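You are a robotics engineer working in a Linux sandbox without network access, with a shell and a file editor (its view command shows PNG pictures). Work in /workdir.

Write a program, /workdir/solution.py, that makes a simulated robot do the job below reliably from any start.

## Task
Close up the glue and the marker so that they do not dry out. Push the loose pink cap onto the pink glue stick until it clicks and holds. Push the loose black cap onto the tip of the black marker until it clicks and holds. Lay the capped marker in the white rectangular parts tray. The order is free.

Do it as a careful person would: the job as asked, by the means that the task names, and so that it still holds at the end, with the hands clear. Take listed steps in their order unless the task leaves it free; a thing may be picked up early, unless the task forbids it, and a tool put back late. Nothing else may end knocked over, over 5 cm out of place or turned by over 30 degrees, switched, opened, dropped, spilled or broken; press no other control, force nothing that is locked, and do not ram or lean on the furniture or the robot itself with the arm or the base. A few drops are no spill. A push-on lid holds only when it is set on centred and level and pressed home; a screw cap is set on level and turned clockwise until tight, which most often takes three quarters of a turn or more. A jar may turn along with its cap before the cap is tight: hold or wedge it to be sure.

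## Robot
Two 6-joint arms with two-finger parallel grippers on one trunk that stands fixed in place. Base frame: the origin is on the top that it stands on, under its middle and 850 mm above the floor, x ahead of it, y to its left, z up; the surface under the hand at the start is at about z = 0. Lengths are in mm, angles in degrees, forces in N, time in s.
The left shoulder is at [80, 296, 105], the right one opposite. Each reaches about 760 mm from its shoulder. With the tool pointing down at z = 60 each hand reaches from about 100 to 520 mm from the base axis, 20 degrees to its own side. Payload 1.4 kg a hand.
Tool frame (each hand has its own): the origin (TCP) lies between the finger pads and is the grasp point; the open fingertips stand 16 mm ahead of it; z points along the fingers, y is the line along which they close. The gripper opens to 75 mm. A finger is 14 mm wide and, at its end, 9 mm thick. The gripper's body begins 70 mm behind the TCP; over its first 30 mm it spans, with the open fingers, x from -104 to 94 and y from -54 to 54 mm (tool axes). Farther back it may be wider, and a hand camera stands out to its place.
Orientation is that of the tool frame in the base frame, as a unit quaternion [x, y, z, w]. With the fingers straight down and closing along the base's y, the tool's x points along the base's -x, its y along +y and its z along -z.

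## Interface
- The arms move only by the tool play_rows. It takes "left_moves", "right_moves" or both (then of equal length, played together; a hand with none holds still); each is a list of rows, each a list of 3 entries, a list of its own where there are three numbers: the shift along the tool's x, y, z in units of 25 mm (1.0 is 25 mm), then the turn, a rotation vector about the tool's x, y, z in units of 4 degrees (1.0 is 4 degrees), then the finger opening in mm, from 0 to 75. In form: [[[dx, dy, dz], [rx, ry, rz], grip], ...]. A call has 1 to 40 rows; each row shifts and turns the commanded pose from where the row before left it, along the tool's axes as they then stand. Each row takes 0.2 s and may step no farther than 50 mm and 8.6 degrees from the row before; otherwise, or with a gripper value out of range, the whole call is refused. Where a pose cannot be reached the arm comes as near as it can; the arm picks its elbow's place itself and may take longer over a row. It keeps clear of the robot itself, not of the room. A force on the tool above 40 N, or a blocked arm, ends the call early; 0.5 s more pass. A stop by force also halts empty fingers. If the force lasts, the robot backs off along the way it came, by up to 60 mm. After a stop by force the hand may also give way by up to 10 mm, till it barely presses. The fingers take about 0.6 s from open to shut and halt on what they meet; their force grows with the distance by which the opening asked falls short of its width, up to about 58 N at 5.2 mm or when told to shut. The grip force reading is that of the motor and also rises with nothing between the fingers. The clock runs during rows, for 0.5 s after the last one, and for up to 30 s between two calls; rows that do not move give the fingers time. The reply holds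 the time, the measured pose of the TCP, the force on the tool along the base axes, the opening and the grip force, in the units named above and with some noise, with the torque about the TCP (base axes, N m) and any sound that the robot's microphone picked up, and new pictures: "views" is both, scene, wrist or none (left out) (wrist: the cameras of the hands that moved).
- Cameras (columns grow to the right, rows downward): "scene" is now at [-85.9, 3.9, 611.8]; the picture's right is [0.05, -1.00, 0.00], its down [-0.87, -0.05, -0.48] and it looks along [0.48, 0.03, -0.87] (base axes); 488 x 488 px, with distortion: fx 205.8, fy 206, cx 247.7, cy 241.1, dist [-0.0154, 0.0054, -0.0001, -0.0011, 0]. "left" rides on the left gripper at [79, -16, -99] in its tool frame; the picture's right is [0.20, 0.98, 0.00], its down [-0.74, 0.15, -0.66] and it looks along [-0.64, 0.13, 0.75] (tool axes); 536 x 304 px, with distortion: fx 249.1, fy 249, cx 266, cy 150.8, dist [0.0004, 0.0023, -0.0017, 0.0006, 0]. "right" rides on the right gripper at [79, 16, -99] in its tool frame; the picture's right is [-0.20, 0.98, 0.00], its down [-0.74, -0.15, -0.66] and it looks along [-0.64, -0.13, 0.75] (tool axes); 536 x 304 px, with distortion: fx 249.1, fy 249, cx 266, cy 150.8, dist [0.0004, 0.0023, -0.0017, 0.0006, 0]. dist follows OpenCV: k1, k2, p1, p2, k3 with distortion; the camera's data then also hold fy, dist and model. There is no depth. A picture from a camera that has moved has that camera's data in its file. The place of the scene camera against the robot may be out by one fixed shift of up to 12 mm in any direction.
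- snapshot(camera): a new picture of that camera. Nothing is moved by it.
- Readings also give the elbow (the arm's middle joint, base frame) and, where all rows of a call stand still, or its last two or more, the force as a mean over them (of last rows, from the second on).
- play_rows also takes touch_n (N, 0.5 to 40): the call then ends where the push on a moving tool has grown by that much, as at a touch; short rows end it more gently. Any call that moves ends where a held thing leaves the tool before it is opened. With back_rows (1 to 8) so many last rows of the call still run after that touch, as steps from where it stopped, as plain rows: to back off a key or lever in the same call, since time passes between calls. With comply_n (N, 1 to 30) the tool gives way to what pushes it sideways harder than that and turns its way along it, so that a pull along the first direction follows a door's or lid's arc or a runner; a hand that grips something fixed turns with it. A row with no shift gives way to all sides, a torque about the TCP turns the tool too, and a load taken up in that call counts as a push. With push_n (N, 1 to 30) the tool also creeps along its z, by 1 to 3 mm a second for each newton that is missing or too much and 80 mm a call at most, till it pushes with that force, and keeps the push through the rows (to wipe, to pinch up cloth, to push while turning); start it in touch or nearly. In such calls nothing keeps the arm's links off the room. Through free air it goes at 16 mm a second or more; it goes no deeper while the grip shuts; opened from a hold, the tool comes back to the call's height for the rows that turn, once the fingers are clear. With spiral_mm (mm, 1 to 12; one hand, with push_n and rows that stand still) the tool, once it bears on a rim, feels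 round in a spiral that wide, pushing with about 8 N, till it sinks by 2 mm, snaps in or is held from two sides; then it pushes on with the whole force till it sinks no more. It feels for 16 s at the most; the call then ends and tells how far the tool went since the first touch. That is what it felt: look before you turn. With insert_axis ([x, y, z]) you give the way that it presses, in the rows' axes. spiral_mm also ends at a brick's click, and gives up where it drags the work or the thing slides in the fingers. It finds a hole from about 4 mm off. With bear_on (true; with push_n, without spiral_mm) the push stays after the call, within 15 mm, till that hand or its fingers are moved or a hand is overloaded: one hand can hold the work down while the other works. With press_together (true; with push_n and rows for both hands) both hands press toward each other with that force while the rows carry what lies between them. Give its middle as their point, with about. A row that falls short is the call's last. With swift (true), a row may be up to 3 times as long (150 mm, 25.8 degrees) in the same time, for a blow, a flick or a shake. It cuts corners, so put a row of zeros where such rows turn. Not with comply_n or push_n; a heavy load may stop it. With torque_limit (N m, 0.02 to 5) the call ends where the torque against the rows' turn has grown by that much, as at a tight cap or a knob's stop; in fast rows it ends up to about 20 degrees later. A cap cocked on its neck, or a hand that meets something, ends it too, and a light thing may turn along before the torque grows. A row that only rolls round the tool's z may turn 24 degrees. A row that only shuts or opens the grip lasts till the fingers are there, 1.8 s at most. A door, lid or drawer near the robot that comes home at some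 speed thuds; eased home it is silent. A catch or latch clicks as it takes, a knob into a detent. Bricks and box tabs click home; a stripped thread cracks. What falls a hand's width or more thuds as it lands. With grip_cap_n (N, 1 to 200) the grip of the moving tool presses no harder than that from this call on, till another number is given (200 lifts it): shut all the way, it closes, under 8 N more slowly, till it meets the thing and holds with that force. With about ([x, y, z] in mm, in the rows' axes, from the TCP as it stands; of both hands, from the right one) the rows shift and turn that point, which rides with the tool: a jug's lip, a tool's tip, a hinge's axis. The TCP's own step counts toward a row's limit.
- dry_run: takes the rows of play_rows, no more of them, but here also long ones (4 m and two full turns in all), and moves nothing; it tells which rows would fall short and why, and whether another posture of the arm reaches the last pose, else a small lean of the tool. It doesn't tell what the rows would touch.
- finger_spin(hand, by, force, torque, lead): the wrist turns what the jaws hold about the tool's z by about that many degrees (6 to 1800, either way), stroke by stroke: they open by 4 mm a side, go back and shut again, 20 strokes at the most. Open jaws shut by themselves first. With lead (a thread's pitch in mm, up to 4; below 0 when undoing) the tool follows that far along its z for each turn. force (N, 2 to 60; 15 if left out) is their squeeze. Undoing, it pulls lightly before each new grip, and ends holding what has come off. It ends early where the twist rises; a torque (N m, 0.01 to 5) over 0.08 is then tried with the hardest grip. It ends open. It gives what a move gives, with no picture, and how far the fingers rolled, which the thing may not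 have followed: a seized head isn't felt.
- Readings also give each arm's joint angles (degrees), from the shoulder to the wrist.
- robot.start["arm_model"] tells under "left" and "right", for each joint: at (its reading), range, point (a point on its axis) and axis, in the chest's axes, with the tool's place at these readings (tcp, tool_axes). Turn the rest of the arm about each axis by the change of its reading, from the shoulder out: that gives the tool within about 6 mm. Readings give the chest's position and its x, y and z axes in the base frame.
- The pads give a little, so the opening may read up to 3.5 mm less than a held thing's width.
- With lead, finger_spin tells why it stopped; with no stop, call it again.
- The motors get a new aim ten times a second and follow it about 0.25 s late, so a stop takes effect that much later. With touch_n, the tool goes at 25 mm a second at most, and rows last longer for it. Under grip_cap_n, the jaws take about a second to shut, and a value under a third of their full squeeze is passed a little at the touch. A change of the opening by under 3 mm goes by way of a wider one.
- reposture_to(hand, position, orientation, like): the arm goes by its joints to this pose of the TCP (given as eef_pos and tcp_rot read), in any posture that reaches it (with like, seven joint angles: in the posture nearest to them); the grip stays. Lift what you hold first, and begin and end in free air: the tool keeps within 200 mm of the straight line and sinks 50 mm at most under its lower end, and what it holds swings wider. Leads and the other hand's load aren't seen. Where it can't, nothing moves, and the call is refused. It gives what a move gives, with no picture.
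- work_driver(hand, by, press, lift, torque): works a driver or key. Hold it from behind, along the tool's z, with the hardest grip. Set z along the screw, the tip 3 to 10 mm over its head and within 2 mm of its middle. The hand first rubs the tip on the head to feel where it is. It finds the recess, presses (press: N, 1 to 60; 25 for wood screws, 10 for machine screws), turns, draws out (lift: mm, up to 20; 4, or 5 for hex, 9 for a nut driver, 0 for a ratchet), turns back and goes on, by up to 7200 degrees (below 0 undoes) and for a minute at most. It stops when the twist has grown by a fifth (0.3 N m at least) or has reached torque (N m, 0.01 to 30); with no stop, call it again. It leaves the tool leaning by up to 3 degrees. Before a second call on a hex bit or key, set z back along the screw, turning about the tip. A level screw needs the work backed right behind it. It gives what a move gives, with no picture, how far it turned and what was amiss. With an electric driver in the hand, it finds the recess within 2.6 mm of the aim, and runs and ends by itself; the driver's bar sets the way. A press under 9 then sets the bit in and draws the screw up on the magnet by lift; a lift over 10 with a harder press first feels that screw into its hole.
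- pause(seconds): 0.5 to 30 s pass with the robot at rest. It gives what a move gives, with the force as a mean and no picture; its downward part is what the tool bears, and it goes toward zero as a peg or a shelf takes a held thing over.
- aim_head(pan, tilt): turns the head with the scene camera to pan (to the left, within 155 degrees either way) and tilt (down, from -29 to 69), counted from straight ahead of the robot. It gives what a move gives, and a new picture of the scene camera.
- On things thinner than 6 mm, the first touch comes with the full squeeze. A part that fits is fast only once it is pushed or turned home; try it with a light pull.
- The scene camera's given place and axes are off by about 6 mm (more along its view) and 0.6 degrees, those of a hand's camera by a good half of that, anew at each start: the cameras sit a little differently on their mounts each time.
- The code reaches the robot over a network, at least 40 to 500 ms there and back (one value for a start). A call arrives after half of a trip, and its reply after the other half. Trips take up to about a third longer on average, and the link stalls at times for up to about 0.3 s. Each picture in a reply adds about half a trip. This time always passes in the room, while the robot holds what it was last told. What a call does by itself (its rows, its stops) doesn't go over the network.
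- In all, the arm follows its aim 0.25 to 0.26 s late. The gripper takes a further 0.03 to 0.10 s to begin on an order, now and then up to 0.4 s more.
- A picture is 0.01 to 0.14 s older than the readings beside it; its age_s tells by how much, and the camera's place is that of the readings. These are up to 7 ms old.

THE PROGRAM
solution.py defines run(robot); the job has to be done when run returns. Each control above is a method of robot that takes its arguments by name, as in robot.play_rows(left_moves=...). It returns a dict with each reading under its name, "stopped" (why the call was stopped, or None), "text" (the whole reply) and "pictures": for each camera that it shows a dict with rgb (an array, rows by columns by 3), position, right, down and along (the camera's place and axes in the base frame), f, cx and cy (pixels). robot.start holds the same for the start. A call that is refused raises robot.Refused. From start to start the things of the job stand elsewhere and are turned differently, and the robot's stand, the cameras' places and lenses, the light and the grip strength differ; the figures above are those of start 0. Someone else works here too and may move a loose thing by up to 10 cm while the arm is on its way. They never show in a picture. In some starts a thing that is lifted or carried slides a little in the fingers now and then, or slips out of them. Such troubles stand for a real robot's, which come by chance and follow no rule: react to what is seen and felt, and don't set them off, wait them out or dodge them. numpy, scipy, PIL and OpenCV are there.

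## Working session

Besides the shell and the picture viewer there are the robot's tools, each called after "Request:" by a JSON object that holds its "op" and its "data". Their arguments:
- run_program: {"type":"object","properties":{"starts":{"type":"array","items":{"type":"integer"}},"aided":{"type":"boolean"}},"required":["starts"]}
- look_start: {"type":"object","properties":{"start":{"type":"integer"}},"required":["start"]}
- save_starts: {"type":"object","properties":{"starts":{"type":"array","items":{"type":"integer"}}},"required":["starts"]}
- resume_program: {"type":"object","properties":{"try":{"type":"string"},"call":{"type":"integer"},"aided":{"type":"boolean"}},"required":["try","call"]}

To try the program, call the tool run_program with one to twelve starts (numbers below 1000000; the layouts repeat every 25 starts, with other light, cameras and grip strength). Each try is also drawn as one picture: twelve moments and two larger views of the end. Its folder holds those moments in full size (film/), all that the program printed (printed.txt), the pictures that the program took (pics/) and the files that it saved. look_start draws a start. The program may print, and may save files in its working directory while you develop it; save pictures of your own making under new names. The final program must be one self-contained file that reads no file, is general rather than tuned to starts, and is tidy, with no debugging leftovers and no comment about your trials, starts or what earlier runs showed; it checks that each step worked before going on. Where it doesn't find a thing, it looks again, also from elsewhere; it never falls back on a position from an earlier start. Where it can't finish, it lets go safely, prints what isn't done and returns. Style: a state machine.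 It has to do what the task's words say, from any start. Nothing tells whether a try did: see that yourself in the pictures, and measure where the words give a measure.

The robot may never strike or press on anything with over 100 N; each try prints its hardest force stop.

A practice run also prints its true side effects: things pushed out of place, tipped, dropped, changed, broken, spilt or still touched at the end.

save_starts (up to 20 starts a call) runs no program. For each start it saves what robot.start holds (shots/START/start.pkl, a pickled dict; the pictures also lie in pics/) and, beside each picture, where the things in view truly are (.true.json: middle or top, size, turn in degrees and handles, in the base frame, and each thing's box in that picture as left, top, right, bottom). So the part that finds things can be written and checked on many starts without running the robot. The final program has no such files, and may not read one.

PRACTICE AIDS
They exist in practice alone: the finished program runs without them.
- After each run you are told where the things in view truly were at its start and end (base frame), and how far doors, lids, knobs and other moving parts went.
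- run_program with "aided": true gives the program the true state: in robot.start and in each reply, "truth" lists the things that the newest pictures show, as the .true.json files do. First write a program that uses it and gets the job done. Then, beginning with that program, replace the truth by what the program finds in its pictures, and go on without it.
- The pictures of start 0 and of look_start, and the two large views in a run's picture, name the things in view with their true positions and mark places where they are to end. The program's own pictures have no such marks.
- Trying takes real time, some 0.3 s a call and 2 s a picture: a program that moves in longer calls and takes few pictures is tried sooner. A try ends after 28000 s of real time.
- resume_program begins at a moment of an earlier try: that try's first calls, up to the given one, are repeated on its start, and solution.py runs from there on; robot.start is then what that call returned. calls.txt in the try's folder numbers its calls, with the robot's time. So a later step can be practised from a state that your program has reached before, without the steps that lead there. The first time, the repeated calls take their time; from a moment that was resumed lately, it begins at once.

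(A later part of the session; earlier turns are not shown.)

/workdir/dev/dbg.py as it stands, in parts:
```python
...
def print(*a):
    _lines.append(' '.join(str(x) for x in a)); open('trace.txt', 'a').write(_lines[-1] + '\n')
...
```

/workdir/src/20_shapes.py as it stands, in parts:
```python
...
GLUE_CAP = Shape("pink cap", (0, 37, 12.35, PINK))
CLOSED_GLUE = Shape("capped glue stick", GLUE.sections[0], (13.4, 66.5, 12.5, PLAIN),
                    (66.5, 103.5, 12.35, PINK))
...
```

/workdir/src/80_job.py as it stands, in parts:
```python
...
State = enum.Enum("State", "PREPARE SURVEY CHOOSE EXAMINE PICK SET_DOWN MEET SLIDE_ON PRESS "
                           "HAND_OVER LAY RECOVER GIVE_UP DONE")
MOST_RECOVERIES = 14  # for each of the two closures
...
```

Request:
{"op": "run_program", "data": {"starts": [22,23,24,25,26], "aided": true}}

```text
start 22: the program ran to its end; ended at 1083 s after 350 calls; force stops 0; side effects: none; picture: runs/025_start22/film.png
truly, at the start (base frame, mm): glue stick middle [188.0, -102.0, 44.0], turned -154.0 degrees; marker middle [290.0, 129.0, 8.0], turned 0.0 degrees; piece tray top [572.0, 156.0, 6.0], turned -17.0 degrees; coffee spoon middle [445.0, 343.0, 93.0], turned -111.0 degrees; marker cap middle [320.0, 191.0, 18.0], turned -90.0 degrees; suction tool middle [525.0, -358.0, 60.0], turned -152.0 degrees; stepped puzzle piece middle [411.0, -162.0, 3.0], turned -174.0 degrees; cup lid middle [457.0, 390.0, 120.0], turned -100.0 degrees; lid stopper middle [438.0, 398.0, 132.0], turned to 0.0 degrees (shut 0.0, open 80.0); cup pallet middle [250.0, -355.0, 25.0], turned -90.0 degrees; cup middle [452.0, 382.0, 76.0], turned -100.0 degrees; puzzle tile middle [435.0, -109.0, 3.0],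 turned -84.0 degrees; glue cap middle [270.0, -140.0, 19.0], turned -90.0 degrees; lid stopper middle [555.0, 379.0, 132.0], turned to 0.0 degrees (shut 0.0, open 80.0); puzzle tray middle [572.0, 156.0, 8.0], turned -17.0 degrees; coffee spoon middle [596.0, 352.0, 93.0], turned -67.0 degrees
truly, at the end (base frame, mm): glue stick middle [188.0, -102.0, 44.0], turned -154.0 degrees; marker middle [586.0, 162.0, 14.0], turned 40.0 degrees; piece tray top [572.0, 156.0, 6.0], turned -17.0 degrees; cup pallet middle [250.0, -355.0, 25.0], turned -90.0 degrees; glue cap middle [138.0, -225.0, 19.0], turned 109.0 degrees; coffee spoon middle [445.0, 343.0, 93.0], turned -111.0 degrees; lid stopper middle [438.0, 398.0, 132.0], turned to 0.0 degrees (shut 0.0, open 80.0); cup lid middle [457.0, 390.0, 120.0], turned -100.0 degrees; cup middle [452.0, 382.0, 76.0], turned -100.0 degrees; cup lid middle [451.0, 494.0, 120.0], turned 141.0 degrees; lid stopper middle [460.0, 513.0, 132.0], turned to 0.0 degrees (shut 0.0, open 80.0); stepped puzzle piece middle [411.0, -162.0, 3.0], turned -174.0 degrees; suction tool middle [525.0, -358.0, 60.0], turned -152.0 degrees; lid stopper middle [555.0, 379.0, 132.0], turned to 0.0 degrees (shut 0.0, open 80.0); cup pallet middle [510.0, 444.0, 26.0], turned -90.0 degrees; cup lid middle [570.0, 393.0, 120.0], turned -54.0 degrees
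truly, parts that move: lid stopper turns from 0 (shut) to 80 (open) degrees: 0 at the start, 0 to 0 on the way, 0 at the end; lid stopper turns from 0 (shut) to 80 (open) degrees: 0 at the start, 0 to 0 on the way, 0 at the end; lid stopper turns from 0 (shut) to 80 (open) degrees: 0 at the start, 0 to 0 on the way, 0 at the end; lid stopper turns from 0 (shut) to 80 (open) degrees: 0 at the start, 0 to 0 on the way, 0 at the end
PICK: the left hand has no free way | PICK: the left hand has no free way | PICK: the left hand has no free way | PICK: the left hand has no free way | PICK: the left hand has no free way | PICK: the left hand has no free way | PICK: the left hand has no free way | PICK: the left hand has no free way | PICK: the left hand has no free way | Not done: the pink cap is not on the glue sti | end FAILED

start 23: the program ran to its end; ended at 1361 s after 560 calls; force stops 0; side effects: marker/cap was dropped, not set down; glue stick/cap was dropped, not set down; picture: runs/025_start23/film.png
truly, at the start (base frame, mm): glue stick middle [340.0, -129.0, 44.0], turned -68.0 degrees; marker middle [290.0, 129.0, 8.0], turned 0.0 degrees; piece tray top [546.0, 95.0, 6.0], turned -76.0 degrees; coffee spoon middle [445.0, 343.0, 93.0], turned -111.0 degrees; marker cap middle [320.0, 191.0, 18.0], turned -90.0 degrees; suction tool middle [525.0, -358.0, 60.0], turned -152.0 degrees; cup lid middle [457.0, 390.0, 120.0], turned -100.0 degrees; lid stopper middle [438.0, 398.0, 132.0], turned to 0.0 degrees (shut 0.0, open 80.0); stepped puzzle piece middle [411.0, -162.0, 3.0], turned -174.0 degrees; cup middle [452.0, 382.0, 76.0], turned -100.0 degrees; cup pallet middle [250.0, -355.0, 25.0], turned -90.0 degrees; lid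 stopper middle [555.0, 379.0, 132.0], turned to 0.0 degrees (shut 0.0, open 80.0); glue cap middle [270.0, -140.0, 19.0], turned -90.0 degrees; puzzle tile middle [435.0, -109.0, 3.0], turned -84.0 degrees; puzzle tray middle [546.0, 95.0, 8.0], turned -76.0 degrees; cup lid middle [570.0, 393.0, 120.0], turned -54.0 degrees
truly, at the end (base frame, mm): glue stick middle [342.0, -126.0, 44.0], turned -72.0 degrees; marker middle [540.0, 91.0, 13.0], turned -15.0 degrees; piece tray top [548.0, 94.0, 6.0], turned -76.0 degrees; cup pallet middle [250.0, -355.0, 25.0], turned -90.0 degrees; lid stopper middle [438.0, 398.0, 132.0], turned to 0.0 degrees (shut 0.0, open 80.0); coffee spoon middle [445.0, 343.0, 93.0], turned -111.0 degrees; cup lid middle [457.0, 390.0, 120.0], turned -100.0 degrees; glue cap middle [342.0, -126.0, 85.0], turned 6.0 degrees; cup middle [452.0, 382.0, 76.0], turned -100.0 degrees; cup lid middle [451.0, 494.0, 120.0], turned 141.0 degrees; lid stopper middle [460.0, 513.0, 132.0], turned to 0.0 degrees (shut 0.0, open 80.0); stepped puzzle piece middle [411.0, -162.0, 3.0], turned -174.0 degrees; suction tool middle [525.0, -358.0, 60.0], turned -152.0 degrees; lid stopper middle [555.0, 379.0, 132.0], turned to 0.0 degrees (shut 0.0, open 80.0); cup pallet middle [510.0, 444.0, 26.0], turned -90.0 degrees; cup lid middle [570.0, 393.0, 120.0], turned -54.0 degrees
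truly, parts that move: lid stopper turns from 0 (shut) to 80 (open) degrees: 0 at the start, 0 to 0 on the way, 0 at the end; lid stopper turns from 0 (shut) to 80 (open) degrees: 0 at the start, 0 to 0 on the way, 0 at the end; lid stopper turns from 0 (shut) to 80 (open) degrees: 0 at the start, 0 to 0 on the way, 0 at the end; lid stopper turns from 0 (shut) to 80 (open) degrees: 0 at the start, 0 to 0 on the way, 0 at the end
the right hand | PICK: the black cap is not where it was expec | PICK: the black cap is not where it was expec | PICK: the black cap is not where it was expec | PICK: the black cap is not where it was expec | PICK: the black cap is not where it was expec | PICK: the pink cap is not in the right hand | forced drop pink cap [ 324. -111.  154.] | MEET: the pink cap is not in the right hand | end DONE

start 24: the program ran to its end; ended at 1503 s after 443 calls; force stops 0; side effects: none; picture: runs/025_start24/film.png
truly, at the start (base frame, mm): glue stick middle [187.0, 53.0, 44.0], turned 140.0 degrees; marker middle [290.0, 129.0, 8.0], turned 0.0 degrees; piece tray top [572.0, 108.0, 6.0], turned -31.0 degrees; coffee spoon middle [445.0, 343.0, 93.0], turned -111.0 degrees; marker cap middle [320.0, 191.0, 18.0], turned -90.0 degrees; suction tool middle [525.0, -358.0, 60.0], turned -152.0 degrees; cup lid middle [457.0, 390.0, 120.0], turned -100.0 degrees; lid stopper middle [438.0, 398.0, 132.0], turned to 0.0 degrees (shut 0.0, open 80.0); stepped puzzle piece middle [411.0, -162.0, 3.0], turned -174.0 degrees; cup middle [452.0, 382.0, 76.0], turned -100.0 degrees; cup pallet middle [250.0, -355.0, 25.0], turned -90.0 degrees; lid stopper middle [555.0, 379.0, 132.0], turned to 0.0 degrees (shut 0.0, open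 80.0); puzzle tile middle [435.0, -109.0, 3.0], turned -84.0 degrees; glue cap middle [270.0, -140.0, 19.0], turned -90.0 degrees; coffee spoon middle [596.0, 352.0, 93.0], turned -67.0 degrees; cup lid middle [570.0, 393.0, 120.0], turned -54.0 degrees
truly, at the end (base frame, mm): glue stick middle [187.0, 53.0, 44.0], turned 140.0 degrees; marker middle [301.0, 320.0, 8.0], turned -86.0 degrees; piece tray top [572.0, 108.0, 6.0], turned -31.0 degrees; glue cap middle [129.0, -148.0, 12.0], turned -22.0 degrees; marker cap middle [151.0, 43.0, 18.0], turned 138.0 degrees; cup pallet middle [250.0, -355.0, 25.0], turned -90.0 degrees; L-shaped puzzle piece middle [399.0, -64.0, 3.0], turned -172.0 degrees; stepped puzzle piece middle [411.0, -162.0, 3.0], turned -174.0 degrees; puzzle tile middle [435.0, -109.0, 3.0], turned -84.0 degrees; suction tool middle [525.0, -358.0, 60.0], turned -152.0 degrees; puzzle bar middle [579.0, -38.0, 3.0], turned -178.0 degrees
truly, parts that move: lid stopper turns from 0 (shut) to 80 (open) degrees: 0 at the start, 0 to 0 on the way, 0 at the end; lid stopper turns from 0 (shut) to 80 (open) degrees: 0 at the start, 0 to 0 on the way, 0 at the end; lid stopper turns from 0 (shut) to 80 (open) degrees: 0 at the start, 0 to 0 on the way, 0 at the end; lid stopper turns from 0 (shut) to 80 (open) degrees: 0 at the start, 0 to 0 on the way, 0 at the end
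op pink cap [181.   9. 152.] | MEET: the pink cap is not in the right hand | EXAMINE: a move ended early (out of reach) | EXAMINE: a move ended early (out of reach) | EXAMINE: a move ended early (out of reach) | EXAMINE: a move ended early (out of reach) | EXAMINE: a move ended early (out of reach) | EXAMINE: a move ended early (out of reach) | EXAMINE: a move ended early (out of reach) | end TIME

start 25: the program ran to its end; ended at 1119 s after 519 calls; force stops 0; side effects: none; picture: runs/025_start25/film.png
truly, at the start (base frame, mm): glue stick middle [336.0, 17.0, 44.0], turned -61.0 degrees; marker middle [290.0, 129.0, 8.0], turned 0.0 degrees; piece tray top [470.0, 57.0, 6.0], turned 178.0 degrees; coffee spoon middle [445.0, 343.0, 93.0], turned -111.0 degrees; marker cap middle [320.0, 191.0, 18.0], turned -90.0 degrees; suction tool middle [525.0, -358.0, 60.0], turned -152.0 degrees; cup lid middle [457.0, 390.0, 120.0], turned -100.0 degrees; stepped puzzle piece middle [411.0, -162.0, 3.0], turned -174.0 degrees; lid stopper middle [438.0, 398.0, 132.0], turned to 0.0 degrees (shut 0.0, open 80.0); cup pallet middle [250.0, -355.0, 25.0], turned -90.0 degrees; cup middle [452.0, 382.0, 76.0], turned -100.0 degrees; puzzle tray middle [470.0, 57.0, 8.0], turned 178.0 degrees; puzzle tile middle [435.0, -109.0, 3.0], turned -84.0 degrees; glue cap middle [270.0, -140.0, 19.0], turned -90.0 degrees; lid stopper middle [555.0, 379.0, 132.0], turned to 0.0 degrees (shut 0.0, open 80.0); coffee spoon middle [596.0, 352.0, 93.0], turned -67.0 degrees
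truly, at the end (base frame, mm): glue stick middle [337.0, 18.0, 44.0], turned -62.0 degrees; marker middle [477.0, 62.0, 14.0], turned -47.0 degrees; piece tray top [470.0, 58.0, 6.0], turned 178.0 degrees; cup pallet middle [250.0, -355.0, 25.0], turned -90.0 degrees; coffee spoon middle [445.0, 343.0, 93.0], turned -111.0 degrees; lid stopper middle [438.0, 398.0, 132.0], turned to 0.0 degrees (shut 0.0, open 80.0); cup lid middle [457.0, 390.0, 120.0], turned -100.0 degrees; cup middle [452.0, 382.0, 76.0], turned -100.0 degrees; cup lid middle [451.0, 494.0, 120.0], turned 141.0 degrees; lid stopper middle [460.0, 513.0, 132.0], turned to 0.0 degrees (shut 0.0, open 80.0); stepped puzzle piece middle [411.0, -162.0, 3.0], turned -174.0 degrees; suction tool middle [525.0, -358.0, 60.0], turned -152.0 degrees; lid stopper middle [555.0, 379.0, 132.0], turned to 0.0 degrees (shut 0.0, open 80.0); glue cap middle [337.0, 18.0, 85.0], turned -57.0 degrees; cup pallet middle [510.0, 444.0, 26.0], turned -90.0 degrees; cup lid middle [570.0, 393.0, 120.0], turned -54.0 degrees
truly, parts that move: lid stopper turns from 0 (shut) to 80 (open) degrees: 0 at the start, 0 to 0 on the way, 0 at the end; lid stopper turns from 0 (shut) to 80 (open) degrees: 0 at the start, 0 to 0 on the way, 0 at the end; lid stopper turns from 0 (shut) to 80 (open) degrees: 0 at the start, 0 to 0 on the way, 0 at the end; lid stopper turns from 0 (shut) to 80 (open) degrees: 0 at the start, 0 to 0 on the way, 0 at the end
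forced drop black cap [191. -57. 121.] | MEET: the black cap is not in the right hand | forced drop pink cap [299. -19. 152.] | MEET: the pink cap is not in the right hand | PICK: the capped marker is not where it was e | PICK: the capped marker is not where it was e | end DONE

start 26: the program ran to its end; ended at 1502 s after 651 calls; force stops 0; side effects: glue stick/cap is still touched; picture: runs/025_start26/film.png
truly, at the start (base frame, mm): glue stick middle [197.0, 53.0, 44.0], turned -48.0 degrees; marker middle [290.0, 179.0, 8.0], turned 0.0 degrees; piece tray top [538.0, 108.0, 4.0], turned 159.0 degrees; coffee spoon middle [445.0, 393.0, 93.0], turned -111.0 degrees; suction tool middle [525.0, -308.0, 60.0], turned -152.0 degrees; marker cap middle [320.0, 241.0, 18.0], turned -90.0 degrees; cup lid middle [457.0, 440.0, 120.0], turned -100.0 degrees; lid stopper middle [438.0, 448.0, 132.0], turned to 0.0 degrees (shut 0.0, open 80.0); cup middle [452.0, 432.0, 76.0], turned -100.0 degrees; cup pallet middle [250.0, -305.0, 25.0], turned -90.0 degrees; lid stopper middle [555.0, 429.0, 132.0], turned to 0.0 degrees (shut 0.0, open 80.0); cup lid middle [570.0, 443.0, 120.0], turned -54.0 degrees; stepped puzzle piece middle [411.0, -112.0, 3.0], turned -174.0 degrees; coffee spoon middle [596.0, 402.0, 93.0], turned -67.0 degrees; cup middle [573.0, 434.0, 76.0], turned -54.0 degrees; cup pallet middle [510.0, 494.0, 26.0], turned -90.0 degrees
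truly, at the end (base frame, mm): glue stick middle [197.0, 53.0, 44.0], turned -48.0 degrees; marker middle [544.0, 103.0, 12.0], turned -142.0 degrees; piece tray top [534.0, 104.0, 4.0], turned 159.0 degrees; glue cap middle [197.0, 54.0, 112.0], turned -158.0 degrees; L-shaped puzzle piece middle [399.0, -14.0, 3.0], turned -172.0 degrees; puzzle tile middle [435.0, -59.0, 3.0], turned -84.0 degrees; stepped puzzle piece middle [411.0, -112.0, 3.0], turned -174.0 degrees; marker cap middle [513.0, 145.0, 11.0], turned -142.0 degrees; puzzle tray middle [534.0, 104.0, 6.0], turned 159.0 degrees; cup pallet middle [250.0, -305.0, 25.0], turned -90.0 degrees; puzzle bar middle [579.0, 12.0, 3.0], turned -178.0 degrees; coffee spoon middle [445.0, 393.0, 93.0], turned -111.0 degrees; puzzle bar middle [588.0, -96.0, 3.0], turned -176.0 degrees
truly, parts that move: lid stopper turns from 0 (shut) to 80 (open) degrees: 0 at the start, 0 to 0 on the way, 0 at the end; lid stopper turns from 0 (shut) to 80 (open) degrees: 0 at the start, 0 to 0 on the way, 0 at the end; lid stopper turns from 0 (shut) to 80 (open) degrees: 0 at the start, 0 to 0 on the way, 0 at the end; lid stopper turns from 0 (shut) to 80 (open) degrees: 0 at the start, 0 to 0 on the way, 0 at the end
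forced drop black cap [178. -19. 161.] | MEET: the black cap is not in the right hand | forced drop pink cap [195.  18. 151.] | MEET: the pink cap is not in the right hand | end TIME
```

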